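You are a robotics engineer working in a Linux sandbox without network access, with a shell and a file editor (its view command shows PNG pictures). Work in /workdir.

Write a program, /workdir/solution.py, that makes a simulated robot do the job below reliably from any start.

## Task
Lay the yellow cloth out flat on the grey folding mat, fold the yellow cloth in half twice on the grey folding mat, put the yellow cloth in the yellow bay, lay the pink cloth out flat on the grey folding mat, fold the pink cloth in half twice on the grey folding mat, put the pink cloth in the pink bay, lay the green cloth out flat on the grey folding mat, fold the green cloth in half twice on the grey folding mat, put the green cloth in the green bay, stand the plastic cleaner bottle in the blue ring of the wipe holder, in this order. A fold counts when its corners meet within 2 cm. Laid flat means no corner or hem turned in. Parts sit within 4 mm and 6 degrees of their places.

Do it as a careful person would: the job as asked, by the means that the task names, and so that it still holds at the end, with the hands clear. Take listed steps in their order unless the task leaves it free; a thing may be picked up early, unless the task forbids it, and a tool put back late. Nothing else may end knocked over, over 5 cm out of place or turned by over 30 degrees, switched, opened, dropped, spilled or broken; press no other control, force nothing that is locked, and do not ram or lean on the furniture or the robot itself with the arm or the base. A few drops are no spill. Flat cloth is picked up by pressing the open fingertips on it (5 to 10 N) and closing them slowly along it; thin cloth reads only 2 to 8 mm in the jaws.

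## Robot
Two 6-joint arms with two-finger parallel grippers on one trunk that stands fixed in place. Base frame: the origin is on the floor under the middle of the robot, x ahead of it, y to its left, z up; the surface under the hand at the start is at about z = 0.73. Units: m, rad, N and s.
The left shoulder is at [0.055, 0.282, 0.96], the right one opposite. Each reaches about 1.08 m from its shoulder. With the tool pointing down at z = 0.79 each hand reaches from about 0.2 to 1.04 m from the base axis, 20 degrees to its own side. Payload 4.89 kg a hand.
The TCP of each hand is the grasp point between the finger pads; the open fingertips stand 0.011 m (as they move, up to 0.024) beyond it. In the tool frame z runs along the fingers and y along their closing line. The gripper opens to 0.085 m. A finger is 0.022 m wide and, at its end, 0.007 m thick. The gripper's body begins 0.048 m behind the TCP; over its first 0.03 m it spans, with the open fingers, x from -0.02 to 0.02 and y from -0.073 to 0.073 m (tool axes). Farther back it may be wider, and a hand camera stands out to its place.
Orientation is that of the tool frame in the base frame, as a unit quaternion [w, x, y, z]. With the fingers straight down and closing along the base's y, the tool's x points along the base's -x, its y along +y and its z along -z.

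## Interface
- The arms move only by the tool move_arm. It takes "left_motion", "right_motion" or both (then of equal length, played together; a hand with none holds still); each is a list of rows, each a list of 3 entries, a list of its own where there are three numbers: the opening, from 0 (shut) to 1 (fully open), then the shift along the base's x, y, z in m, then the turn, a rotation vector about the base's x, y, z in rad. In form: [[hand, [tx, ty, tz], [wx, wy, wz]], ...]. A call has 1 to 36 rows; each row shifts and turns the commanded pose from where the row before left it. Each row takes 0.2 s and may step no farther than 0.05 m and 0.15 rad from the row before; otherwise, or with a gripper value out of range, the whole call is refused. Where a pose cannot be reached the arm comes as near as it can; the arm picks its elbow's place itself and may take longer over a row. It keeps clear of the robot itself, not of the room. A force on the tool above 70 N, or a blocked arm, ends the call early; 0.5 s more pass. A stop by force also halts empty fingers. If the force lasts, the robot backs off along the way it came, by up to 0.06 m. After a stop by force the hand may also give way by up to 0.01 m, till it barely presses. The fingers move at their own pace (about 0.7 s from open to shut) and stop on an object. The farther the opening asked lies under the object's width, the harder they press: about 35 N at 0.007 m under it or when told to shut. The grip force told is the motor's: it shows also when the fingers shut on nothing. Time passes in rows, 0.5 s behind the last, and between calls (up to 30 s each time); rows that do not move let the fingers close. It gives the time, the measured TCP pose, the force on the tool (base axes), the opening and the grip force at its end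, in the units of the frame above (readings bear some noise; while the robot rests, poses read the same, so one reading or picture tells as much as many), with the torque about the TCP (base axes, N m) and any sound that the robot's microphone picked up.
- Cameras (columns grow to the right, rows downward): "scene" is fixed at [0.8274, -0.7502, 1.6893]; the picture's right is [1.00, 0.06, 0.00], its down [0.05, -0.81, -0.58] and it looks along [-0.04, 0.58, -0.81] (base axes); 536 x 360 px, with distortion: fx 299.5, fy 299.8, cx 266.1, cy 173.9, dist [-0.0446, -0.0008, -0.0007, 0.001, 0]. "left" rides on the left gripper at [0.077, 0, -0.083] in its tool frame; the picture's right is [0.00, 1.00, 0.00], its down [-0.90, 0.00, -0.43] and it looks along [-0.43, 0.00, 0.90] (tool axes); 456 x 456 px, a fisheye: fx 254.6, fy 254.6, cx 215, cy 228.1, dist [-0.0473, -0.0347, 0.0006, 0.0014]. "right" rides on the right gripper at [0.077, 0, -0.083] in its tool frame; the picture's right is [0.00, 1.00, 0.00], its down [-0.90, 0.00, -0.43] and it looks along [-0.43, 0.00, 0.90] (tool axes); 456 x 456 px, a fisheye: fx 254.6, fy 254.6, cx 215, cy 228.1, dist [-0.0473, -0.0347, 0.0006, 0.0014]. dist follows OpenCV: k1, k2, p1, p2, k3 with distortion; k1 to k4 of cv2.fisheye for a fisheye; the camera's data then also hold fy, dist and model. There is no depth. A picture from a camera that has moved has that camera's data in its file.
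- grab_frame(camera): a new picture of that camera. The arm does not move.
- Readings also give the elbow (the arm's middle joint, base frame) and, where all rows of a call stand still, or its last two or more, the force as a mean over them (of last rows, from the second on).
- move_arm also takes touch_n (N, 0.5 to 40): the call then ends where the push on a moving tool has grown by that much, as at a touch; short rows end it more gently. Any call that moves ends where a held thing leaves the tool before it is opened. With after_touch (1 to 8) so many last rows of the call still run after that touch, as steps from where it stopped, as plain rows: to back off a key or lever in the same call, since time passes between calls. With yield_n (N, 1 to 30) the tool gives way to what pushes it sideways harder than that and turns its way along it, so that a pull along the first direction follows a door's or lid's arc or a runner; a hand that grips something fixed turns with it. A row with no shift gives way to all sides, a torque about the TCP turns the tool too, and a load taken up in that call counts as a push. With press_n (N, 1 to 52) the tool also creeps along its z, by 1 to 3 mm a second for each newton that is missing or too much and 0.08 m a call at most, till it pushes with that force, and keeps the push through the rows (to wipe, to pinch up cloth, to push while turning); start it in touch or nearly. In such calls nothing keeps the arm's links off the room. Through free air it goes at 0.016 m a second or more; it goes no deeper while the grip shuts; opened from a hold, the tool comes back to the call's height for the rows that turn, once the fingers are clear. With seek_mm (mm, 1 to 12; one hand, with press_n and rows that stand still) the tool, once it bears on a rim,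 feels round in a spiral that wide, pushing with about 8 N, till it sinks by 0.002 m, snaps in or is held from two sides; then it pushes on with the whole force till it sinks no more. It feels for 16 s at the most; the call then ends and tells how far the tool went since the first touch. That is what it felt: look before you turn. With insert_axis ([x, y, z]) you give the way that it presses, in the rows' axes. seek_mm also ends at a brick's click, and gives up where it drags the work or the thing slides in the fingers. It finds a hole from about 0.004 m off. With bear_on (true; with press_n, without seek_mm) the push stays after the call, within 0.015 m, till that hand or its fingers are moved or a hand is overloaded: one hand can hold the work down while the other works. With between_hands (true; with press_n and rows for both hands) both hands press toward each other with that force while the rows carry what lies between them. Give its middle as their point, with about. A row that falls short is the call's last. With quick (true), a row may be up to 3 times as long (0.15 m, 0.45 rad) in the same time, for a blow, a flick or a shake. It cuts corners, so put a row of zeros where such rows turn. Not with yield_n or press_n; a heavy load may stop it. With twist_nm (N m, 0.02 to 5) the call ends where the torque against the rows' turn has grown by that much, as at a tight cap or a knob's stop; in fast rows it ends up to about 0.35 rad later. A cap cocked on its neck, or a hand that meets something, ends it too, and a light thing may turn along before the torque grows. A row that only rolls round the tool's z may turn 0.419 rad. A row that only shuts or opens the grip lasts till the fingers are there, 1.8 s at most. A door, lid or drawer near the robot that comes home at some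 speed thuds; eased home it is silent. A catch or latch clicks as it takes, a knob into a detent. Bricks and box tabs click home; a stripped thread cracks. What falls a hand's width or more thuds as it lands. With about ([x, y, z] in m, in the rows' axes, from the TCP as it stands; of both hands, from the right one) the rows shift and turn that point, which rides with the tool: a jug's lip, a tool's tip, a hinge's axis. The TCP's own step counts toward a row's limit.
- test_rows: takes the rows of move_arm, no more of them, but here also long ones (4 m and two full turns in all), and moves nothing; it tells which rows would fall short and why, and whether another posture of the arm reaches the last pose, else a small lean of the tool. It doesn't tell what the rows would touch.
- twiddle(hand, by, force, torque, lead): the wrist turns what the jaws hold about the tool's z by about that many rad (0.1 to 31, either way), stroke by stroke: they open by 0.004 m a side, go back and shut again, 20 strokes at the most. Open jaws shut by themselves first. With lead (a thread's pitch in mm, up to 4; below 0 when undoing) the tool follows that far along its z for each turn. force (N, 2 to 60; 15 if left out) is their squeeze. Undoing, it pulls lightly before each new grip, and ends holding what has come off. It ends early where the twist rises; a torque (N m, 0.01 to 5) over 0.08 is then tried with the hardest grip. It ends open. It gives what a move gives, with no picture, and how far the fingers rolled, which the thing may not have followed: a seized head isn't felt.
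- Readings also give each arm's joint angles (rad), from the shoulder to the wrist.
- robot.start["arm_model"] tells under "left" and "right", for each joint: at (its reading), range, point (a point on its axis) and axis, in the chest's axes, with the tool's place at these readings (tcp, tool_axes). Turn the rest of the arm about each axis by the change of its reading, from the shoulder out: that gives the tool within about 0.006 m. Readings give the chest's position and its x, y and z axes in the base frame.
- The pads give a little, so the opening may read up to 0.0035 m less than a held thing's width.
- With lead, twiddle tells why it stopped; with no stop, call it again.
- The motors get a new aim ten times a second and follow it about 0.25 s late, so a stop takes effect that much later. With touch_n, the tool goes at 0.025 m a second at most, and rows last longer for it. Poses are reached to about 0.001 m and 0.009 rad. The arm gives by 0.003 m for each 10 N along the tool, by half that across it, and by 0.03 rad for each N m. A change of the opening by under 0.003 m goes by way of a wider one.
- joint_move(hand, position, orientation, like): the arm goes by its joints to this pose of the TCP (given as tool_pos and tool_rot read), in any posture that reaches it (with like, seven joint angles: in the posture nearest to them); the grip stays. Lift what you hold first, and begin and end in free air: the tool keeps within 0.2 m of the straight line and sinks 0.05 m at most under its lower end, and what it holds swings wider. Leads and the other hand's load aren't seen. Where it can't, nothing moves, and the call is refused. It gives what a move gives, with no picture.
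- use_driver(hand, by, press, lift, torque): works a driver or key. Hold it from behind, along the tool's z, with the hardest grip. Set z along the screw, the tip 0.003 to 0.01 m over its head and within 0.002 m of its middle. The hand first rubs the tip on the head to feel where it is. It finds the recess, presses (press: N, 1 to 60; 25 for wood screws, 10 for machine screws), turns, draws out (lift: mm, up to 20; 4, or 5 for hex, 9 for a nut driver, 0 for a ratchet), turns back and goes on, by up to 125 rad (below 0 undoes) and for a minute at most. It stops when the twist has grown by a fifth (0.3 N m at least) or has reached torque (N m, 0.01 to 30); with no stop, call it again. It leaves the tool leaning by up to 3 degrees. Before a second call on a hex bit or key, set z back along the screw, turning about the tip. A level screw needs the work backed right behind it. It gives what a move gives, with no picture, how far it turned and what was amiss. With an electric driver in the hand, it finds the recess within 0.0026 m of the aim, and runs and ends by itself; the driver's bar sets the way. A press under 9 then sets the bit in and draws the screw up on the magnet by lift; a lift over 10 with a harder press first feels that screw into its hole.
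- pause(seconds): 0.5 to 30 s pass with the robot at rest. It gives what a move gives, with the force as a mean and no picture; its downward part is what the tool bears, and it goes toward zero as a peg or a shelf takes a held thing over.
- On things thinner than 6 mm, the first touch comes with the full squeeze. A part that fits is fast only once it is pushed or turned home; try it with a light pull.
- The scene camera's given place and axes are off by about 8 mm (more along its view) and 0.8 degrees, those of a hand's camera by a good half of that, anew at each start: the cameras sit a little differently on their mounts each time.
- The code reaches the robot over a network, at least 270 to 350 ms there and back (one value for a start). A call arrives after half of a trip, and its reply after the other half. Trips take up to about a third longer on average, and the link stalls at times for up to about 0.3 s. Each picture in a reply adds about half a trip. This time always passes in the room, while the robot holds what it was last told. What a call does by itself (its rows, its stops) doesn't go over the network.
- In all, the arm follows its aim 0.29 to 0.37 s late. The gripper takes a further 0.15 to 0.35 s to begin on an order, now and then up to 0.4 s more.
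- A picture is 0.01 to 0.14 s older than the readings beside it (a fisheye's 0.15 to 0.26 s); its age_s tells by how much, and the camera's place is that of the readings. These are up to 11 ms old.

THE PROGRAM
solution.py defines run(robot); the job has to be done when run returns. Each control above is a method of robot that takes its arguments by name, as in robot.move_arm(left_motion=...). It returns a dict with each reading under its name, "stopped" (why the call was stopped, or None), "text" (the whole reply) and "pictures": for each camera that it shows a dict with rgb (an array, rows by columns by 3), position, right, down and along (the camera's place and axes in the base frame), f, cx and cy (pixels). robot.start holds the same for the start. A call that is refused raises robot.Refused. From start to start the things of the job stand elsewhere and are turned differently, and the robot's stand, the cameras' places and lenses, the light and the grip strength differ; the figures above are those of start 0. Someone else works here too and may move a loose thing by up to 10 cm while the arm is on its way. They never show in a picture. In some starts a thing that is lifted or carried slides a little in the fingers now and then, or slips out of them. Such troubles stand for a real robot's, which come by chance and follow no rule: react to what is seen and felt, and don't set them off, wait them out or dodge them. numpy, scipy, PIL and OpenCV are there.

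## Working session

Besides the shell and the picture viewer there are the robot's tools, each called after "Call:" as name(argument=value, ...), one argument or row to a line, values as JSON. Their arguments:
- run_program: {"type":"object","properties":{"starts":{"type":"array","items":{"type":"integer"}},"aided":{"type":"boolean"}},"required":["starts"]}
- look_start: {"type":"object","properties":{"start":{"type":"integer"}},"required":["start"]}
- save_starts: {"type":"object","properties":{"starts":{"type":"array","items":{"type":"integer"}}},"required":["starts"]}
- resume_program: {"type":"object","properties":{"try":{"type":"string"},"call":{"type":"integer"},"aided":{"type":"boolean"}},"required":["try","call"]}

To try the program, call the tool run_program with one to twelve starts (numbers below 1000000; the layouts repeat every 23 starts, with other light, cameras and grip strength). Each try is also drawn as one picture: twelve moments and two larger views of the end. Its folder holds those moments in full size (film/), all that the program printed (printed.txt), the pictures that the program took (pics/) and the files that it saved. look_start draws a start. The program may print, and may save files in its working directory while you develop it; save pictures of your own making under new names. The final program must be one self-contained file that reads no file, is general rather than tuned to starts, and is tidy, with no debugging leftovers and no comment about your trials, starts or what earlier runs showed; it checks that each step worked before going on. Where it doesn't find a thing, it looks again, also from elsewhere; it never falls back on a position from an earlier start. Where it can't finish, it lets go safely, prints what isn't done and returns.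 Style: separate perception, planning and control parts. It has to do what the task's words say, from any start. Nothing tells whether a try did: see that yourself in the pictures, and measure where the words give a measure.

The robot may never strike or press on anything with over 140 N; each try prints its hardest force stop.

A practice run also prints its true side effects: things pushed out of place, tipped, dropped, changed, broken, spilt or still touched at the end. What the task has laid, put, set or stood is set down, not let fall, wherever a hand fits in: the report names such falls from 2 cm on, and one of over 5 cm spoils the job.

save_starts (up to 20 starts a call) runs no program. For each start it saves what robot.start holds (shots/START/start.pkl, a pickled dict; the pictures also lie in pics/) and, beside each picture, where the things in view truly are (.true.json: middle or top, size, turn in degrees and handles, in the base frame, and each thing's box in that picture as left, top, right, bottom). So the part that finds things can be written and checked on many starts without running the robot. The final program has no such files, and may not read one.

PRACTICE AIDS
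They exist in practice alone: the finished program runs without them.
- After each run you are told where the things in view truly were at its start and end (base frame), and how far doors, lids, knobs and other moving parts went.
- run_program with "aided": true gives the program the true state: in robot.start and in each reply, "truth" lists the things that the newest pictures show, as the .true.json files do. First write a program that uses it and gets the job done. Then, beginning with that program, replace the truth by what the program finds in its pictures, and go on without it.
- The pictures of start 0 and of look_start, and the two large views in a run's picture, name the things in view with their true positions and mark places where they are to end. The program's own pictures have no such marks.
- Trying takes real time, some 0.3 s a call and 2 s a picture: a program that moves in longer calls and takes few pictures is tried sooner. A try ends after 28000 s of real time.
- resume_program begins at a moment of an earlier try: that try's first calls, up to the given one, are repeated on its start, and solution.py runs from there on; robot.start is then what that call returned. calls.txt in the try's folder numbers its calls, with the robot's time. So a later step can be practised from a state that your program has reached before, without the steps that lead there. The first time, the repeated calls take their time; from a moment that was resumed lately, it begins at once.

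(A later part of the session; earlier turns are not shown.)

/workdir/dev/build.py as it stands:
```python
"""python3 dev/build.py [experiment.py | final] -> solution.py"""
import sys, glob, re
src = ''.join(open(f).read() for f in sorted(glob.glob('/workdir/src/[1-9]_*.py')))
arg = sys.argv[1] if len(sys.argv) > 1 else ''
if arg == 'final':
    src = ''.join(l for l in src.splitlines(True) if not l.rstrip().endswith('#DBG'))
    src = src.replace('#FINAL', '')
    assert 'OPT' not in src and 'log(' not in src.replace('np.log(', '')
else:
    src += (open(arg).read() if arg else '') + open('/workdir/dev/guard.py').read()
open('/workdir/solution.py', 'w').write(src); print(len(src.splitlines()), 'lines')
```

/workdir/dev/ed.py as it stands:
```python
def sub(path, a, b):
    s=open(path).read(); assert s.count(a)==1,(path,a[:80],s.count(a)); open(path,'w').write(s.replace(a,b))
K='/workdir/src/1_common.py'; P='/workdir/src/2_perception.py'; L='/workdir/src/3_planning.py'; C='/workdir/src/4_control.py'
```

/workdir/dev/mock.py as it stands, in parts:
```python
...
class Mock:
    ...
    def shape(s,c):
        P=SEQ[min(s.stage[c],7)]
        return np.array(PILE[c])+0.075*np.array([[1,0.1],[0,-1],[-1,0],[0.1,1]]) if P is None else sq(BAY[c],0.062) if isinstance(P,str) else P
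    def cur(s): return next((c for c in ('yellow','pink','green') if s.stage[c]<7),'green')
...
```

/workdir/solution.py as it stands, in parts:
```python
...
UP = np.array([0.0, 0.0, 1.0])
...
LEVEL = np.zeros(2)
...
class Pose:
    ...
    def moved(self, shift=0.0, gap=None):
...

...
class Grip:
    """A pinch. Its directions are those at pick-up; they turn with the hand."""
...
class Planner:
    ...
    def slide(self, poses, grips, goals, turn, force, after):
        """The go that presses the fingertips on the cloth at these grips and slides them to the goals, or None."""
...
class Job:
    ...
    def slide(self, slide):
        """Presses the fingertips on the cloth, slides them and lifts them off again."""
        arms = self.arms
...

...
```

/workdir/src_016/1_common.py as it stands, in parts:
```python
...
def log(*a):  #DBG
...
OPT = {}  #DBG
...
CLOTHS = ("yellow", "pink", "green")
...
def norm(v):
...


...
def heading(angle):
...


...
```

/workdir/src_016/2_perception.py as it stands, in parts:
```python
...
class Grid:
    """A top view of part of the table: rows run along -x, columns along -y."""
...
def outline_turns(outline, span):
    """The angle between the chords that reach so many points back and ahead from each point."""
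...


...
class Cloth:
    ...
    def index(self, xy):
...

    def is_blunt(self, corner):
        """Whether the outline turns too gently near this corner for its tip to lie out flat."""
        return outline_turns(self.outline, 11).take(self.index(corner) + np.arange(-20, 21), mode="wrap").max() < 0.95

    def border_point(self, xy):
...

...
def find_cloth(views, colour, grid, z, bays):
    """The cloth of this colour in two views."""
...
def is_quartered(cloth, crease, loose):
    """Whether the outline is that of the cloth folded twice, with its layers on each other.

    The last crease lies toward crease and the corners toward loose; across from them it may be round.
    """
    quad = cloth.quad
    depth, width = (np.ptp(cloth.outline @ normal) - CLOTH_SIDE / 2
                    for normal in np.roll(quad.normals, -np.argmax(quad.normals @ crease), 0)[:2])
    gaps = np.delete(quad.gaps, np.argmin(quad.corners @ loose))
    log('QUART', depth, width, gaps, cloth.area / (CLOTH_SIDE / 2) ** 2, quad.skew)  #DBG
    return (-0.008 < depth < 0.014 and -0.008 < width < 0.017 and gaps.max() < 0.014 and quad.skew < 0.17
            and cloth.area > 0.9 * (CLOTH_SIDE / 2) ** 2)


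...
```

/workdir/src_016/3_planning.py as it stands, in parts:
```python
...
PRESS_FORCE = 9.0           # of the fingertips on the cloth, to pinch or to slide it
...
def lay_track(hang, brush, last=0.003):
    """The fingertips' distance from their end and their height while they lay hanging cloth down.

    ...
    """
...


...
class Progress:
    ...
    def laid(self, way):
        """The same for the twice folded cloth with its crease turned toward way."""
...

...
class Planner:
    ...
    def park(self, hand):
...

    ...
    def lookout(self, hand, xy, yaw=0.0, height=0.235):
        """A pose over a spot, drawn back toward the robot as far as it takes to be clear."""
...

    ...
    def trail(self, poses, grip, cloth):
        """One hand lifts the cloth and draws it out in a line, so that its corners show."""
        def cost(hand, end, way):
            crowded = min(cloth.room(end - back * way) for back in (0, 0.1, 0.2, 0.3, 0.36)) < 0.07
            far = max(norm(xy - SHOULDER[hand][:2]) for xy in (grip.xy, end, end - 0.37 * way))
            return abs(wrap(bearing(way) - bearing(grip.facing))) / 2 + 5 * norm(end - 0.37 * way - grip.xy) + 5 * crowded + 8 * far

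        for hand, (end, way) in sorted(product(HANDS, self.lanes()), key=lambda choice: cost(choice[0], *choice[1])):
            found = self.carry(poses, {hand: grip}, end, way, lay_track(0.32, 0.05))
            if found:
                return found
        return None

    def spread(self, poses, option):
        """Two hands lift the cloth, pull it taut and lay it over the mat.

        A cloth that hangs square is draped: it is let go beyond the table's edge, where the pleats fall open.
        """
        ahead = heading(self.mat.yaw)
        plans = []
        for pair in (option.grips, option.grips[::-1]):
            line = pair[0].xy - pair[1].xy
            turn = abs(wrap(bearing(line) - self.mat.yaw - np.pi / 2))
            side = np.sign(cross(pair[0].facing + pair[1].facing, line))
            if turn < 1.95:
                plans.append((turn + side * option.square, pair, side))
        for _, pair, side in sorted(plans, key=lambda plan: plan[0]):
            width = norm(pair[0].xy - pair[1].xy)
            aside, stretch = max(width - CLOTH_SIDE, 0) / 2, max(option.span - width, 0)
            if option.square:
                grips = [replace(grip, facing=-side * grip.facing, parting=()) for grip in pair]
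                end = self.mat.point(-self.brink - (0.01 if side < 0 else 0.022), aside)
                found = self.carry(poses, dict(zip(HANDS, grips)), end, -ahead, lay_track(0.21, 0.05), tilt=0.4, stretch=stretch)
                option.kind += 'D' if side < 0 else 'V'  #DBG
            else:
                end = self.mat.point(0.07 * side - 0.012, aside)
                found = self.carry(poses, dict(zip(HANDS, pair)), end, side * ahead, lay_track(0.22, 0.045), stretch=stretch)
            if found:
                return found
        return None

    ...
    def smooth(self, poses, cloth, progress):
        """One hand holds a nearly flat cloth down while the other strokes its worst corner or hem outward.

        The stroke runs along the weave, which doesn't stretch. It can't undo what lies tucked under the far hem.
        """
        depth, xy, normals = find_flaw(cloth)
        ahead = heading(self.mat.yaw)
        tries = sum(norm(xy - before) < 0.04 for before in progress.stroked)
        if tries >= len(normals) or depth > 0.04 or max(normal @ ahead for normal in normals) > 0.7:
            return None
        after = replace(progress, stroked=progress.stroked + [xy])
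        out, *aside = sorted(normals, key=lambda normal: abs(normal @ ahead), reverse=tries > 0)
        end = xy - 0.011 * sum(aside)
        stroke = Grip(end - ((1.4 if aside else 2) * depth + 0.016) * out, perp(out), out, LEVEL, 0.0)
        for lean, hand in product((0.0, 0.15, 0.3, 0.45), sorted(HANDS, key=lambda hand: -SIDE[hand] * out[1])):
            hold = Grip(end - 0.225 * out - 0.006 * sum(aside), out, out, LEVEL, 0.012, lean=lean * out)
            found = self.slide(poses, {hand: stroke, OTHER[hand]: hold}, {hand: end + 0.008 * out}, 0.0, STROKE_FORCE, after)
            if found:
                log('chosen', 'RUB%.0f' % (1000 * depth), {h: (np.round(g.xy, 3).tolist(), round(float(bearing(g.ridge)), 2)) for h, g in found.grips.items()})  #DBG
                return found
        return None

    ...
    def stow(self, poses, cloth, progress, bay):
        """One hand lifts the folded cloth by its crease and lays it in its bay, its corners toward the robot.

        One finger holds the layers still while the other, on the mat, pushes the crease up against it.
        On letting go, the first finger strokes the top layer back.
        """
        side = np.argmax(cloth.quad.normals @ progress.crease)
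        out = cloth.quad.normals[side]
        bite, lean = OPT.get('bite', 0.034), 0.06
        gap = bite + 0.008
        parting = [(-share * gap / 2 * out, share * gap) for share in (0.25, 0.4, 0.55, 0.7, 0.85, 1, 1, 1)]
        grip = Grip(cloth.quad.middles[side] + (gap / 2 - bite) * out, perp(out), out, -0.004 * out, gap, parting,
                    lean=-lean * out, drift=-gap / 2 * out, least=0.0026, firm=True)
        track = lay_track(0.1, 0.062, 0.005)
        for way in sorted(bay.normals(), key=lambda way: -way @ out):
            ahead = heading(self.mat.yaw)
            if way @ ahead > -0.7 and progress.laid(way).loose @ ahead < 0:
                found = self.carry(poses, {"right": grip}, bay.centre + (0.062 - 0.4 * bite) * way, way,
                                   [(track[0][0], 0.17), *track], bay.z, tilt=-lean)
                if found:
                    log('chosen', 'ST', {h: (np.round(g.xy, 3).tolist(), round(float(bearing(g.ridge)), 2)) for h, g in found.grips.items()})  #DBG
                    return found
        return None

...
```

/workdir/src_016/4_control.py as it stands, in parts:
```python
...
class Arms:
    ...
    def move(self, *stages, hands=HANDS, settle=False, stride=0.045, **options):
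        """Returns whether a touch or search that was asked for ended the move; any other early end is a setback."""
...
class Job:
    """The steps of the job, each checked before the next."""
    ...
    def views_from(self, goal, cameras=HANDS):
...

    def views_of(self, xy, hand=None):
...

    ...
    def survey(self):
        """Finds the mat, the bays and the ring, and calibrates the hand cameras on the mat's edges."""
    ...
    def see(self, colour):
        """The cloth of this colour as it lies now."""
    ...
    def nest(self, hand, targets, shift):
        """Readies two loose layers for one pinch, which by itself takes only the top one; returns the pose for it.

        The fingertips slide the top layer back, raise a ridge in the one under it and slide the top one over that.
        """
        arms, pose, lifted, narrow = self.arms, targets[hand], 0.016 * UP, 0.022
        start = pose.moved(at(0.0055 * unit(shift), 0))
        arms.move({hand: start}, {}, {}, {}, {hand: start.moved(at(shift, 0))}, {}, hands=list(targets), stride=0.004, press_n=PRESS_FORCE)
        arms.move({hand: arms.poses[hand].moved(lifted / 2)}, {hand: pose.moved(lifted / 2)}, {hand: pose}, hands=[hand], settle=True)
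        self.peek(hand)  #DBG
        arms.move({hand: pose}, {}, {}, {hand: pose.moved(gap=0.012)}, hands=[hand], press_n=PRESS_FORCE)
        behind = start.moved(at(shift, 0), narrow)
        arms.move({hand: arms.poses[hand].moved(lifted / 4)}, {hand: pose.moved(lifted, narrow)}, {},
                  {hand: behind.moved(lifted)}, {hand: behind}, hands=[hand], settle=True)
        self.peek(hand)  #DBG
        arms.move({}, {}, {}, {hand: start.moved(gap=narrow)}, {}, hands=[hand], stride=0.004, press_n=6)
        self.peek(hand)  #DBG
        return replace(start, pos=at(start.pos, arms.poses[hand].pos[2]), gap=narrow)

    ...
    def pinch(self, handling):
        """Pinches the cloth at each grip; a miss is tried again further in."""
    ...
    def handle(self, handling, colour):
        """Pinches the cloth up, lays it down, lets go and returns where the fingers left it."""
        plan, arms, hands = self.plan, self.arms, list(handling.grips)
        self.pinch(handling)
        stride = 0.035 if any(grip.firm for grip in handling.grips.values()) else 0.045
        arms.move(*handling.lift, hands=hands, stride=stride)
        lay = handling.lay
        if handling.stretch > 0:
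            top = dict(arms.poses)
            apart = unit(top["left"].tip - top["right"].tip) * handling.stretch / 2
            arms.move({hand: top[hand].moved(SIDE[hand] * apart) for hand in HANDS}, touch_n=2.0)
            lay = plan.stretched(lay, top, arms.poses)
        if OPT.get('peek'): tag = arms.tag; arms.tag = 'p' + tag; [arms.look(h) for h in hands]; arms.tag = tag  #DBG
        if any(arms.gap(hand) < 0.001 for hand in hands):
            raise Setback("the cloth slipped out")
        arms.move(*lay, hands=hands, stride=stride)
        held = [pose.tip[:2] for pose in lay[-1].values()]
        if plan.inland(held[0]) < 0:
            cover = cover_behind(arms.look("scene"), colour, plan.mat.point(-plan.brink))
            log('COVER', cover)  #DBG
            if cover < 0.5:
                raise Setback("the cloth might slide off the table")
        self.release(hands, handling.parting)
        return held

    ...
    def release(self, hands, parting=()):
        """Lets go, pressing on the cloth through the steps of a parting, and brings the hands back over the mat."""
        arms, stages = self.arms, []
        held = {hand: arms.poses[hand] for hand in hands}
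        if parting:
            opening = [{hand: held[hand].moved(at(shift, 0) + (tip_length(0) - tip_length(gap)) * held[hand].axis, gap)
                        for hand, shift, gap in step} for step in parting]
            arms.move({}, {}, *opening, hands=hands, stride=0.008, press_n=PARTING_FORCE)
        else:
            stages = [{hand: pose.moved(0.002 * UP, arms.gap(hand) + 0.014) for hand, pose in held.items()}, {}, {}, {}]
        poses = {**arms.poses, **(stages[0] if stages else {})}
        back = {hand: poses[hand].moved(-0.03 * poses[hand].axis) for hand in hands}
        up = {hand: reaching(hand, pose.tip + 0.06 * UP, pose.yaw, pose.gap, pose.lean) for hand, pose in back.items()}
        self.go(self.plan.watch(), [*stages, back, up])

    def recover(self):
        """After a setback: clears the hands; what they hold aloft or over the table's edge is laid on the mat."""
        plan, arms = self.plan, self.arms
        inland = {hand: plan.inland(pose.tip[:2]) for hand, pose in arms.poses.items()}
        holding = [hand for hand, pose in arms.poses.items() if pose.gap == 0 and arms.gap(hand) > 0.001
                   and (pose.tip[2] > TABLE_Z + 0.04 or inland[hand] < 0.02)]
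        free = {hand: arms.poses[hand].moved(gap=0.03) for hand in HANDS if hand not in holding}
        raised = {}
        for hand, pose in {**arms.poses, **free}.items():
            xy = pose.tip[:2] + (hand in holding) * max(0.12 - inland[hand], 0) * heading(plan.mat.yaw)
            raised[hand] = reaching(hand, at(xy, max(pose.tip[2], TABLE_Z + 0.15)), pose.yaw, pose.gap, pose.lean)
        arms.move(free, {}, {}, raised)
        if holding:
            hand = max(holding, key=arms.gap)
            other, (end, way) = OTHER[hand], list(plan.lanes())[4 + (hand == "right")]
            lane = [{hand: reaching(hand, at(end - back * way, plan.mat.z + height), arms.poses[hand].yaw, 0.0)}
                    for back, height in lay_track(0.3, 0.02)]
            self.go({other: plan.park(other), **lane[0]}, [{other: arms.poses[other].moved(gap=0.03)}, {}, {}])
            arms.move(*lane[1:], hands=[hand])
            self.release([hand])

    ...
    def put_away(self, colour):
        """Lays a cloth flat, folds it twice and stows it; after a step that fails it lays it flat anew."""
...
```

```bash
cd /workdir && cat > /tmp/e.py <<'EOF'
exec(open('/workdir/dev/ed.py').read())
sub(P,'''        """Whether the outline turns too gently near this corner for its tip to lie out flat."""
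        return outline_turns(self.outline, 11).take(self.index(corner) + np.arange(-20, 21), mode="wrap").max() < 0.95''',
'''        """Whether the outline stays too far from this corner, and turns too gently there, for its tip to lie out."""
        turn = outline_turns(self.outline, 11).take(self.index(corner) + np.arange(-20, 21), mode="wrap").max()
        return turn < min(0.6 + 45 * norm(self.border_point(corner) - corner), 0.95)''')
sub(P,"quad.skew < 0.17\n","quad.skew < 0.21\n")
sub(L,'''        tries = sum(norm(xy - before) < 0.04 for before in progress.stroked)
        if tries >= len(normals) or depth > 0.04 or max(normal @ ahead for normal in normals) > 0.7:
            return None''','''        tried = any(norm(xy - before) < 0.04 for before in progress.stroked)
        if tried or depth > 0.04 or min(normal @ ahead for normal in normals) > 0.7:
            return None''')
sub(L,"abs(normal @ ahead), reverse=tries > 0)","abs(normal @ ahead))")
sub(L,"lay_track(0.32, 0.05))","lay_track(0.32, 0.05, 0.01))")
sub(L,"lay_track(0.22, 0.045), stretch","lay_track(0.22, 0.045, 0.007), stretch")
sub(C,"arms.move({}, {}, *opening, hands=hands, stride=0.008","arms.move({}, {}, {}, *opening, hands=hands, stride=0.008")
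sub(C,"for back, height in lay_track(0.3, 0.02)]","for back, height in lay_track(0.3, 0.02, 0.012)]")
sub(C,"hands=list(targets), stride=0.004, press_n=PRESS_FORCE)","hands=list(targets), stride=0.004, press_n=OPT.get('pf', PRESS_FORCE))")
sub(C,"stride = 0.035 if any(","stride = OPT.get('stride', 0.035) if any(")
sub(L,'''        gap = bite + 0.008
        parting = [(-share * gap / 2 * out, share * gap) for share in (0.25, 0.4, 0.55, 0.7, 0.85, 1, 1, 1)]
''','''        gap = bite + 0.007
        mode = OPT.get('rel', 'a')
        stroke, way_off = dict(a=(0.8 * bite, 0.008), i=(0.85 * bite, 0.008), b=(0.5 * bite, 0.02), d=(0.004, bite), P=(0.6 * bite, 0))[mode]
        parting = [(-share * (stroke - way_off) / 2 * out, share * (stroke + way_off)) for share in (0.25, 0.4, 0.55, 0.7, 0.85, 1, 1, 1)]
        parting = () if mode == 'P' else parting
        end = OPT.get('aim', 0.062) - bite + stroke
''')
sub(L,'''        track = lay_track(0.1, 0.062, 0.005)
        for way''','''        track = lay_track(0.1, 0.062, 0.005)
        if mode == 'i': track = [(end + 0.058, 0.15 - bite), (end + 0.02, 0.115 - bite), (0.025, 0.022), (0, 0.005)]
        for way''')
sub(L,'''bay.centre + (0.062 - 0.4 * bite) * way, way,
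                                   [(track[0][0], 0.17), *track], bay.z, tilt=-lean)''','''bay.centre + end * way, way,
                                   [(track[0][0], 0.17), *track], bay.z, tilt=0.4 if mode == 'P' else -lean)''')
EOF
python3 /tmp/e.py
cat > dev/x17.py <<'EOF'

def shots(job, xy, kind):
    arms, plan, tag = job.arms, job.plan, job.arms.tag
    for pre, yaw, height in (('c', 0.0, 0.09), ('l', 0.0, 0.045), ('m', -1.3, 0.05)):
        arms.tag = pre + kind + tag
        pose = plan.lookout('right', xy + (0.06 if pre == 'c' else 0.05) * heading(yaw), yaw, height)
        try: job.views_from({'right': pose, 'left': plan.park('left')}, ['right'])
        except Setback: log('no view', pre)
    arms.tag = tag

_job, _folds = run, Job.folds_of
def run(robot):
    k = int(round(robot.start['pictures']['scene']['f'] * 100))
    rng = np.random.default_rng(k + 3); t0 = time.time(); order = []
    colour = CLOTHS[k % 3]; other = 'pink' if colour == 'green' else 'green'
    def vary():
        OPT.update(pf=float(rng.choice([6.0, 9.0])), stride=0.035)
        log('MODE', {k: v for k, v in OPT.items() if not callable(v)})
    def cap(folds):
        if time.time() - t0 > 2700 and folds is None: raise KeyboardInterrupt
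    def folds_of(job, cloth, progress):
        folds = _folds(job, cloth, progress)
        if folds != 2: return folds
        arms, plan = job.arms, job.plan
        base, bay = arms.tag, plan.bays[other]; OPT['peek'] = False
        log('LOOSE', base, progress.crease, progress.loose, cloth.quad.centre); shots(job, cloth.quad.centre, 'mat')
        for n in range(1, 8):
            if time.time() - t0 > 3300: raise KeyboardInterrupt
            if not order: order.extend(rng.permutation(10))
            j = order.pop(); arms.tag = '%sx%d' % (base, n)
            OPT.update(rel='aibdP'[j % 5], bite=(0.034, 0.046)[j // 5], stride=float(rng.choice([0.035, 0.018])), aim=0.06)
            log('MODE', {k: v for k, v in OPT.items() if not callable(v)})
            go = plan.stow(arms.poses, cloth, progress, bay)
            if go is None: log('no practice plan'); break
            log('PRACTICE', arms.tag)
            job.pinch(go)
            arms.move(*go.lift, *go.lay, hands=['right'], stride=OPT['stride'])
            watch = plan.watch; plan.watch = lambda: {'right': plan.lookout('right', bay.centre + [0.06, 0], 0.0, 0.09), 'left': plan.park('left')}
            try: job.release(['right'], go.parting)
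            finally: plan.watch = watch
            new = progress.laid(go.way); progress.crease, progress.loose = new.crease, new.loose
            log('LOOSE', arms.tag, progress.crease, progress.loose, bay.centre); shots(job, bay.centre, 'bay')
            seen = find_cloth(job.views_of(bay.centre), colour, Grid(bay.centre, 0.15, 0.001), bay.z, plan.bays)
            if seen is None: break
            cloth.__dict__.update(seen.__dict__)
            log('INBAY', arms.tag, cloth.area / 0.128 ** 2, (cloth.outline - bay.centre).dot(go.way).max(), (cloth.outline - bay.centre).dot(go.way).min(), is_quartered(cloth, progress.crease, progress.loose))
            if not 0.85 < cloth.area / 0.128 ** 2 < 1.17: break
        arms.tag = base; OPT['stride'] = 0.035
        cloth.__dict__.update(job.see(colour).__dict__)
        return None
    Job.folds_of = folds_of
    OPT.update(vary=vary, cap=cap)
    job = Job(robot); log('COLOUR', colour)
    try:
        job.survey(); job.put_away(colour)
    except KeyboardInterrupt: print('time cap')
    except Setback as s: print(s)
EOF
python3 dev/build.py dev/x17.py; for k in 0 1 2; do timeout 200 python3 dev/mock.py $k | grep -v NEAR | tail -5; grep -E "COLOUR|PRACTICE|INBAY|no " /tmp/mock/log.txt | head; done
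```

```text
1932 lines
the pink cloth would not lie as it should
t 2613 {'pink': 0, 'green': 0, 'yellow': np.int64(6)} [ 1.09 -0.19  0.73]
COLOUR pink
the green cloth would not lie as it should
t 2652 {'pink': 0, 'green': 0, 'yellow': np.int64(6)} [ 1.058 -0.077  0.73 ]
COLOUR green
the pink cloth would not lie as it should
t 2613 {'pink': 0, 'green': 0, 'yellow': np.int64(6)} [ 1.098 -0.3    0.73 ]
COLOUR pink
```

```bash
cd /workdir && sed -e "s/sq(BAY\[c\],0.062)/sq(np.array(BAY['green'])-[0,-0.002],0.064)/" dev/mock.py > /tmp/mock2.py && cp solution.py /tmp/sol_keep.py && sed -i 's/colour = CLOTHS\[k % 3\]/colour = CLOTHS[0]/; s/time.time() - t0 > 2700/time.time() - t0 > 25/' solution.py && timeout 250 python3 /tmp/mock2.py 0 | grep -v NEAR | tail -5; grep -E "COLOUR|PRACTICE|INBAY|no |MODE.*rel" /tmp/mock/log.txt | head -30; cp /tmp/sol_keep.py solution.py
```

```text
time cap
t 1099 {'pink': np.int64(6), 'green': 0, 'yellow': np.int64(7)} [ 1.09 -0.19  0.73]
COLOUR yellow
MODE {'pf': 6.0, 'stride': 0.018, 'peek': False, 'folds': 1, 'rel': 'd', 'bite': 0.046, 'aim': 0.06}
PRACTICE y6x1
INBAY y6x1 0.9808 0.0616 -0.0646 True
MODE {'pf': 6.0, 'stride': 0.035, 'peek': False, 'folds': 1, 'rel': 'a', 'bite': 0.046, 'aim': 0.06}
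PRACTICE y6x2
INBAY y6x2 0.9808 0.0616 -0.0646 True
MODE {'pf': 6.0, 'stride': 0.018, 'peek': False, 'folds': 1, 'rel': 'P', 'bite': 0.034, 'aim': 0.06}
PRACTICE y6x3
INBAY y6x3 0.9808 0.0616 -0.0646 True
MODE {'pf': 6.0, 'stride': 0.035, 'peek': False, 'folds': 1, 'rel': 'P', 'bite': 0.046, 'aim': 0.06}
PRACTICE y6x4
INBAY y6x4 0.9808 0.0616 -0.0646 True
MODE {'pf': 6.0, 'stride': 0.035, 'peek': False, 'folds': 1, 'rel': 'd', 'bite': 0.034, 'aim': 0.06}
PRACTICE y6x5
INBAY y6x5 0.9808 0.0616 -0.0646 True
MODE {'pf': 6.0, 'stride': 0.035, 'peek': False, 'folds': 1, 'rel': 'b', 'bite': 0.034, 'aim': 0.06}
PRACTICE y6x6
INBAY y6x6 0.9808 0.0616 -0.0646 True
MODE {'pf': 6.0, 'stride': 0.018, 'peek': False, 'folds': 1, 'rel': 'i', 'bite': 0.034, 'aim': 0.06}
PRACTICE y6x7
INBAY y6x7 0.9808 0.0616 -0.0646 True
MODE {'pf': 9.0, 'stride': 0.035, 'peek': False, 'folds': None, 'rel': 'i', 'bite': 0.034, 'aim': 0.06}
MODE {'pf': 9.0, 'stride': 0.035, 'peek': False, 'folds': None, 'rel': 'i', 'bite': 0.034, 'aim': 0.06}
MODE {'pf': 6.0, 'stride': 0.035, 'peek': False, 'folds': None, 'rel': 'i', 'bite': 0.034, 'aim': 0.06}
MODE {'pf': 9.0, 'stride': 0.035, 'peek': False, 'folds': None, 'rel': 'i', 'bite': 0.034, 'aim': 0.06}
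MODE {'pf': 9.0, 'stride': 0.035, 'peek': False, 'folds': None, 'rel': 'i', 'bite': 0.034, 'aim': 0.06}
MODE {'pf': 6.0, 'stride': 0.035, 'peek': False, 'folds': None, 'rel': 'i', 'bite': 0.034, 'aim': 0.06}
MODE {'pf': 6.0, 'stride': 0.035, 'peek': False, 'folds': None, 'rel': 'i', 'bite': 0.034, 'aim': 0.06}
MODE {'pf': 9.0, 'stride': 0.035, 'peek': False, 'folds': None, 'rel': 'i', 'bite': 0.034, 'aim': 0.06}
```

```bash
cd /workdir && python3 - <<'EOF'
exec(open('/workdir/dev/ed.py').read())
X='/workdir/dev/x17.py'
sub(X,'''            go = plan.stow(arms.poses, cloth, progress, bay)
''','''            go = plan.stow(arms.poses, cloth, progress, bay)
            if go is None and n > 1:
                c, way = cloth.quad.centre, progress.crease
                shift = bay.centre - 0.004 * way - c
                s = plan.slide(arms.poses, {'right': Grip(c, way, way, LEVEL, 0.06)}, {'right': c + shift}, 0.0, 5, None)
                if s:
                    log('NUDGE', shift); arms.move(*s.approach, settle=True)
                    arms.move({}, {}, {}, s.goal, {}, {}, hands=['right'], stride=0.005, press_n=5)
                    arms.move(*[{'right': arms.poses['right'].moved(r * UP)} for r in (0.008, 0.05)], hands=['right'], settle=True)
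                    shots(job, bay.centre, 'nudge')
                    seen = find_cloth(job.views_of(bay.centre), colour, Grid(bay.centre, 0.15, 0.001), bay.z, plan.bays)
                    cloth.__dict__.update(seen.__dict__)
                    go = plan.stow(arms.poses, cloth, progress, bay)
''')
EOF
python3 dev/build.py dev/x17.py
sed -e "s/sq(BAY\[c\],0.062)/sq(np.array(BAY['green'])-[0.008,0.008],0.064)/" dev/mock.py > /tmp/mock2.py && cp solution.py /tmp/sol_keep.py && sed -i 's/colour = CLOTHS\[k % 3\]/colour = CLOTHS[0]/; s/time.time() - t0 > 2700/time.time() - t0 > 15/' solution.py && timeout 250 python3 /tmp/mock2.py 0 | grep -v NEAR | tail -5; grep -E "COLOUR|PRACTICE|INBAY|no |NUDGE" /tmp/mock/log.txt | head -30; cp /tmp/sol_keep.py solution.py
```

```text
1944 lines
time cap
t 627 {'pink': np.int64(6), 'green': 0, 'yellow': np.int64(7)} [ 1.09 -0.19  0.73]
COLOUR yellow
PRACTICE y6x1
INBAY y6x1 0.9779 0.0717 -0.0554 True
NUDGE [0.0082, 0.0124]
no practice plan
```

Call:
run_program(
  starts=[71,72,73,74,75,76,77,78,79,80,81,82],
)

```text
start 71: the program ran to its end; ended at 1113 s after 464 calls; force stops 0; side effects: none; picture: runs/017_start71/film.png
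truly, at the start (base frame, m): yellow cloth middle [0.764, 0.237, 0.749]; grey folding mat top [0.795, -0.055, 0.733], turned -90.0 degrees; yellow bay top [0.903, -0.335, 0.735], turned -90.0 degrees; pink cloth middle [0.978, 0.19, 0.747]; pink bay top [0.725, -0.335, 0.735], turned -90.0 degrees; green cloth middle [0.814, 0.395, 0.746]; green bay top [0.725, -0.513, 0.735], turned -90.0 degrees; plastic cleaner bottle middle [1.098, -0.3, 0.804], turned -100.0 degrees
truly, at the end (base frame, m): yellow cloth middle [0.763, 0.229, 0.747]; grey folding mat top [0.795, -0.055, 0.733], turned -90.0 degrees; yellow bay top [0.903, -0.335, 0.735], turned -90.0 degrees; pink cloth middle [0.978, 0.19, 0.747]; pink bay top [0.725, -0.335, 0.735], turned -90.0 degrees; green cloth middle [0.72, -0.351, 0.743]; green bay top [0.725, -0.513, 0.735], turned -90.0 degrees; plastic cleaner bottle middle [1.098, -0.3, 0.804], turned -100.0 degrees; sample cup middle [0.88, 0.65, 1.13], turned 180.0 degrees
time cap

start 72: the program ran to its end; ended at 960 s after 386 calls; force stops 0; side effects: none; picture: runs/017_start72/film.png
truly, at the start (base frame, m): yellow cloth middle [0.735, 0.182, 0.748]; grey folding mat top [0.795, -0.055, 0.733], turned -90.0 degrees; yellow bay top [0.903, -0.335, 0.735], turned -90.0 degrees; pink cloth middle [0.95, 0.228, 0.757]; pink bay top [0.725, -0.335, 0.735], turned -90.0 degrees; green cloth middle [0.814, 0.395, 0.746]; green bay top [0.725, -0.513, 0.735], turned -90.0 degrees; plastic cleaner bottle middle [1.048, -0.154, 0.804], turned -173.0 degrees; sample cup middle [0.88, 0.65, 1.13], turned 180.0 degrees; sample cup middle [0.97, 0.64, 1.13], turned 180.0 degrees
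truly, at the end (base frame, m): yellow cloth middle [0.73, 0.193, 0.746]; grey folding mat top [0.795, -0.055, 0.733], turned -90.0 degrees; yellow bay top [0.903, -0.335, 0.735], turned -90.0 degrees; pink cloth middle [0.662, -0.039, 0.727]; pink bay top [0.725, -0.335, 0.735], turned -90.0 degrees; green cloth middle [0.814, 0.395, 0.746]; green bay top [0.725, -0.513, 0.735], turned -90.0 degrees; plastic cleaner bottle middle [1.048, -0.154, 0.804], turned -173.0 degrees
time cap

start 73: the program ran to its end; ended at 1019 s after 426 calls; force stops 0; side effects: none; picture: runs/017_start73/film.png
truly, at the start (base frame, m): yellow cloth middle [0.764, 0.237, 0.749]; grey folding mat top [0.795, -0.055, 0.733], turned -90.0 degrees; yellow bay top [0.903, -0.335, 0.735], turned -90.0 degrees; pink cloth middle [0.953, 0.199, 0.751]; pink bay top [0.725, -0.335, 0.735], turned -90.0 degrees; green cloth middle [0.814, 0.395, 0.746]; green bay top [0.725, -0.513, 0.735], turned -90.0 degrees; plastic cleaner bottle middle [1.073, -0.264, 0.804], turned 43.0 degrees; sample cup middle [0.88, 0.65, 1.13], turned 180.0 degrees; sample cup middle [0.97, 0.64, 1.13], turned 180.0 degrees
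truly, at the end (base frame, m): yellow cloth middle [0.764, 0.237, 0.749]; grey folding mat top [0.795, -0.055, 0.733], turned -90.0 degrees; yellow bay top [0.903, -0.335, 0.735], turned -90.0 degrees; pink cloth middle [0.726, -0.532, 0.742]; pink bay top [0.725, -0.335, 0.735], turned -90.0 degrees; green cloth middle [0.814, 0.395, 0.746]; green bay top [0.725, -0.513, 0.735], turned -90.0 degrees; plastic cleaner bottle middle [1.073, -0.264, 0.804], turned 43.0 degrees; sample cup middle [0.88, 0.65, 1.13], turned 180.0 degrees; dust cap box middle [0.765, -0.935, 0.758], turned -94.0 degrees
time cap

start 74: the program ran to its end; ended at 1696 s after 787 calls; force stops 1, the hardest at 70 N; side effects: none; picture: runs/017_start74/film.png
truly, at the start (base frame, m): yellow cloth middle [0.764, 0.237, 0.749]; grey folding mat top [0.795, -0.055, 0.733], turned -90.0 degrees; yellow bay top [0.903, -0.335, 0.735], turned -90.0 degrees; pink cloth middle [0.93, 0.23, 0.752]; pink bay top [0.725, -0.335, 0.735], turned -90.0 degrees; green cloth middle [0.814, 0.395, 0.746]; green bay top [0.725, -0.513, 0.735], turned -90.0 degrees; plastic cleaner bottle middle [1.033, -0.081, 0.804], turned -171.0 degrees; sample cup middle [0.88, 0.65, 1.13], turned 180.0 degrees; sample cup middle [0.97, 0.64, 1.13], turned 180.0 degrees
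truly, at the end (base frame, m): yellow cloth middle [0.766, -0.106, 0.745]; grey folding mat top [0.795, -0.055, 0.733], turned -90.0 degrees; yellow bay top [0.903, -0.335, 0.735], turned -90.0 degrees; pink cloth middle [0.93, 0.23, 0.752]; pink bay top [0.725, -0.335, 0.735], turned -90.0 degrees; green cloth middle [0.814, 0.395, 0.746]; green bay top [0.725, -0.513, 0.735], turned -90.0 degrees; plastic cleaner bottle middle [1.033, -0.081, 0.804], turned -171.0 degrees
truly, parts that move: sample carton left top flap turns from 90 (shut) to 0 (open) degrees: 0 at the start, 0 to 0 on the way, 0 at the end; sample carton left wall turns from 90 (shut) to 0 (open) degrees: 2 at the start, 2 to 2 on the way, 2 at the end
time cap

start 75: the program ran to its end; ended at 1074 s after 399 calls; force stops 3, the hardest at 80 N; side effects: none; picture: runs/017_start75/film.png
truly, at the start (base frame, m): yellow cloth middle [0.764, 0.237, 0.749]; grey folding mat top [0.795, -0.055, 0.733], turned -90.0 degrees; yellow bay top [0.903, -0.335, 0.735], turned -90.0 degrees; pink cloth middle [0.958, 0.182, 0.748]; pink bay top [0.725, -0.335, 0.735], turned -90.0 degrees; green cloth middle [0.814, 0.395, 0.746]; green bay top [0.725, -0.513, 0.735], turned -90.0 degrees; plastic cleaner bottle middle [1.066, -0.302, 0.804], turned -122.0 degrees
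truly, at the end (base frame, m): yellow cloth middle [0.705, -0.028, 0.751]; grey folding mat top [0.795, -0.055, 0.733], turned -90.0 degrees; yellow bay top [0.903, -0.335, 0.735], turned -90.0 degrees; pink cloth middle [0.958, 0.182, 0.748]; pink bay top [0.725, -0.335, 0.735], turned -90.0 degrees; green cloth middle [0.814, 0.395, 0.746]; green bay top [0.725, -0.513, 0.735], turned -90.0 degrees; plastic cleaner bottle middle [1.066, -0.302, 0.804], turned -122.0 degrees
time cap

start 76: the program ran to its end; ended at 962 s after 393 calls; force stops 0; side effects: none; picture: runs/017_start76/film.png
truly, at the start (base frame, m): yellow cloth middle [0.764, 0.237, 0.749]; grey folding mat top [0.795, -0.055, 0.733], turned -90.0 degrees; yellow bay top [0.903, -0.335, 0.735], turned -90.0 degrees; pink cloth middle [0.997, 0.22, 0.746]; pink bay top [0.725, -0.335, 0.735], turned -90.0 degrees; green cloth middle [0.814, 0.395, 0.746]; green bay top [0.725, -0.513, 0.735], turned -90.0 degrees; plastic cleaner bottle middle [1.047, -0.223, 0.804], turned -159.0 degrees
truly, at the end (base frame, m): yellow cloth middle [0.775, -0.082, 0.742]; grey folding mat top [0.795, -0.055, 0.733], turned -90.0 degrees; yellow bay top [0.903, -0.335, 0.735], turned -90.0 degrees; pink cloth middle [0.997, 0.22, 0.746]; pink bay top [0.725, -0.335, 0.735], turned -90.0 degrees; green cloth middle [0.814, 0.395, 0.746]; green bay top [0.725, -0.513, 0.735], turned -90.0 degrees; plastic cleaner bottle middle [1.047, -0.223, 0.804], turned -159.0 degrees
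time cap

start 77: the program ran to its end; ended at 1007 s after 409 calls; force stops 0; side effects: none; picture: runs/017_start77/film.png
truly, at the start (base frame, m): yellow cloth middle [0.764, 0.237, 0.749]; grey folding mat top [0.795, -0.055, 0.733], turned -90.0 degrees; yellow bay top [0.903, -0.335, 0.735], turned -90.0 degrees; pink cloth middle [0.963, 0.195, 0.75]; pink bay top [0.725, -0.335, 0.735], turned -90.0 degrees; green cloth middle [0.814, 0.395, 0.746]; green bay top [0.725, -0.513, 0.735], turned -90.0 degrees; plastic cleaner bottle middle [1.075, -0.225, 0.804], turned 47.0 degrees; sample cup middle [0.88, 0.65, 1.13], turned 180.0 degrees; sample cup middle [0.97, 0.64, 1.13], turned 180.0 degrees
truly, at the end (base frame, m): yellow cloth middle [0.671, -0.061, 0.729]; grey folding mat top [0.795, -0.055, 0.733], turned -90.0 degrees; yellow bay top [0.903, -0.335, 0.735], turned -90.0 degrees; pink cloth middle [0.963, 0.195, 0.75]; pink bay top [0.725, -0.335, 0.735], turned -90.0 degrees; green cloth middle [0.814, 0.395, 0.746]; green bay top [0.725, -0.513, 0.735], turned -90.0 degrees; plastic cleaner bottle middle [1.075, -0.225, 0.804], turned 47.0 degrees
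time cap

start 78: the program ran to its end; ended at 1231 s after 479 calls; force stops 0; side effects: none; picture: runs/017_start78/film.png
truly, at the start (base frame, m): yellow cloth middle [0.764, 0.237, 0.749]; grey folding mat top [0.795, -0.055, 0.733], turned -90.0 degrees; yellow bay top [0.903, -0.335, 0.735], turned -90.0 degrees; pink cloth middle [0.961, 0.199, 0.75]; pink bay top [0.725, -0.335, 0.735], turned -90.0 degrees; green cloth middle [0.814, 0.395, 0.746]; green bay top [0.725, -0.513, 0.735], turned -90.0 degrees; plastic cleaner bottle middle [1.048, -0.27, 0.804], turned -96.0 degrees
truly, at the end (base frame, m): yellow cloth middle [0.765, 0.234, 0.746]; grey folding mat top [0.795, -0.055, 0.733], turned -90.0 degrees; yellow bay top [0.903, -0.335, 0.735], turned -90.0 degrees; pink cloth middle [0.724, -0.512, 0.742]; pink bay top [0.725, -0.335, 0.735], turned -90.0 degrees; green cloth middle [0.814, 0.395, 0.746]; green bay top [0.725, -0.513, 0.735], turned -90.0 degrees; plastic cleaner bottle middle [1.048, -0.27, 0.804], turned -96.0 degrees; sample cup middle [0.88, 0.65, 1.13], turned 180.0 degrees; dust cap box middle [0.765, -0.935, 0.758], turned -94.0 degrees
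time cap

start 79: the program ran to its end; ended at 1018 s after 419 calls; force stops 0; side effects: none; picture: runs/017_start79/film.png
truly, at the start (base frame, m): yellow cloth middle [0.764, 0.237, 0.749]; grey folding mat top [0.795, -0.055, 0.733], turned -90.0 degrees; yellow bay top [0.903, -0.335, 0.735], turned -90.0 degrees; pink cloth middle [0.945, 0.173, 0.745]; pink bay top [0.725, -0.335, 0.735], turned -90.0 degrees; green cloth middle [0.814, 0.395, 0.746]; green bay top [0.725, -0.513, 0.735], turned -90.0 degrees; plastic cleaner bottle middle [1.031, -0.02, 0.804], turned 36.0 degrees
truly, at the end (base frame, m): yellow cloth middle [0.764, 0.237, 0.749]; grey folding mat top [0.795, -0.055, 0.733], turned -90.0 degrees; yellow bay top [0.903, -0.335, 0.735], turned -90.0 degrees; pink cloth middle [0.775, -0.053, 0.74]; pink bay top [0.725, -0.335, 0.735], turned -90.0 degrees; green cloth middle [0.814, 0.395, 0.746]; green bay top [0.725, -0.513, 0.735], turned -90.0 degrees; plastic cleaner bottle middle [1.031, -0.02, 0.804], turned 36.0 degrees; sample cup middle [0.88, 0.65, 1.13], turned 180.0 degrees
time cap

start 80: the program ran to its end; ended at 1111 s after 473 calls; force stops 0; side effects: none; picture: runs/017_start80/film.png
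truly, at the start (base frame, m): yellow cloth middle [0.764, 0.237, 0.749]; grey folding mat top [0.795, -0.055, 0.733], turned -90.0 degrees; yellow bay top [0.903, -0.335, 0.735], turned -90.0 degrees; pink cloth middle [0.969, 0.185, 0.751]; pink bay top [0.725, -0.335, 0.735], turned -90.0 degrees; green cloth middle [0.814, 0.395, 0.746]; green bay top [0.725, -0.513, 0.735], turned -90.0 degrees; plastic cleaner bottle middle [1.068, -0.187, 0.804], turned -11.0 degrees; sample cup middle [0.88, 0.65, 1.13], turned 180.0 degrees
truly, at the end (base frame, m): yellow cloth middle [0.733, -0.501, 0.747]; grey folding mat top [0.795, -0.055, 0.733], turned -90.0 degrees; yellow bay top [0.903, -0.335, 0.735], turned -90.0 degrees; pink cloth middle [0.969, 0.185, 0.751]; pink bay top [0.725, -0.335, 0.735], turned -90.0 degrees; green cloth middle [0.814, 0.395, 0.746]; green bay top [0.725, -0.513, 0.735], turned -90.0 degrees; plastic cleaner bottle middle [1.068, -0.187, 0.804], turned -11.0 degrees; sample cup middle [0.88, 0.65, 1.13], turned 180.0 degrees; dust cap box middle [0.765, -0.935, 0.758], turned -94.0 degrees
time cap

start 81: the program ran to its end; ended at 1021 s after 445 calls; force stops 0; side effects: none; picture: runs/017_start81/film.png
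truly, at the start (base frame, m): yellow cloth middle [0.764, 0.237, 0.749]; grey folding mat top [0.795, -0.055, 0.733], turned -90.0 degrees; yellow bay top [0.903, -0.335, 0.735], turned -90.0 degrees; pink cloth middle [0.929, 0.192, 0.747]; pink bay top [0.725, -0.335, 0.735], turned -90.0 degrees; green cloth middle [0.814, 0.395, 0.746]; green bay top [0.725, -0.513, 0.735], turned -90.0 degrees; plastic cleaner bottle middle [1.094, -0.24, 0.804], turned 31.0 degrees
truly, at the end (base frame, m): yellow cloth middle [0.821, -0.033, 0.74]; grey folding mat top [0.795, -0.055, 0.733], turned -90.0 degrees; yellow bay top [0.903, -0.335, 0.735], turned -90.0 degrees; pink cloth middle [0.929, 0.192, 0.747]; pink bay top [0.725, -0.335, 0.735], turned -90.0 degrees; green cloth middle [0.814, 0.395, 0.746]; green bay top [0.725, -0.513, 0.735], turned -90.0 degrees; plastic cleaner bottle middle [1.094, -0.24, 0.804], turned 31.0 degrees
time cap

start 82: the program ran to its end; ended at 1135 s after 447 calls; force stops 0; side effects: none; picture: runs/017_start82/film.png
truly, at the start (base frame, m): yellow cloth middle [0.764, 0.237, 0.749]; grey folding mat top [0.795, -0.055, 0.733], turned -90.0 degrees; yellow bay top [0.903, -0.335, 0.735], turned -90.0 degrees; pink cloth middle [0.954, 0.206, 0.748]; pink bay top [0.725, -0.335, 0.735], turned -90.0 degrees; green cloth middle [0.814, 0.395, 0.746]; green bay top [0.725, -0.513, 0.735], turned -90.0 degrees; plastic cleaner bottle middle [1.056, -0.204, 0.804], turned -110.0 degrees
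truly, at the end (base frame, m): yellow cloth middle [0.764, 0.236, 0.749]; grey folding mat top [0.795, -0.055, 0.733], turned -90.0 degrees; yellow bay top [0.903, -0.335, 0.735], turned -90.0 degrees; pink cloth middle [0.954, 0.206, 0.748]; pink bay top [0.725, -0.335, 0.735], turned -90.0 degrees; green cloth middle [0.726, -0.347, 0.741]; green bay top [0.725, -0.513, 0.735], turned -90.0 degrees; plastic cleaner bottle middle [1.056, -0.204, 0.804], turned -110.0 degrees; sample cup middle [0.88, 0.65, 1.13], turned 180.0 degrees
time cap
```

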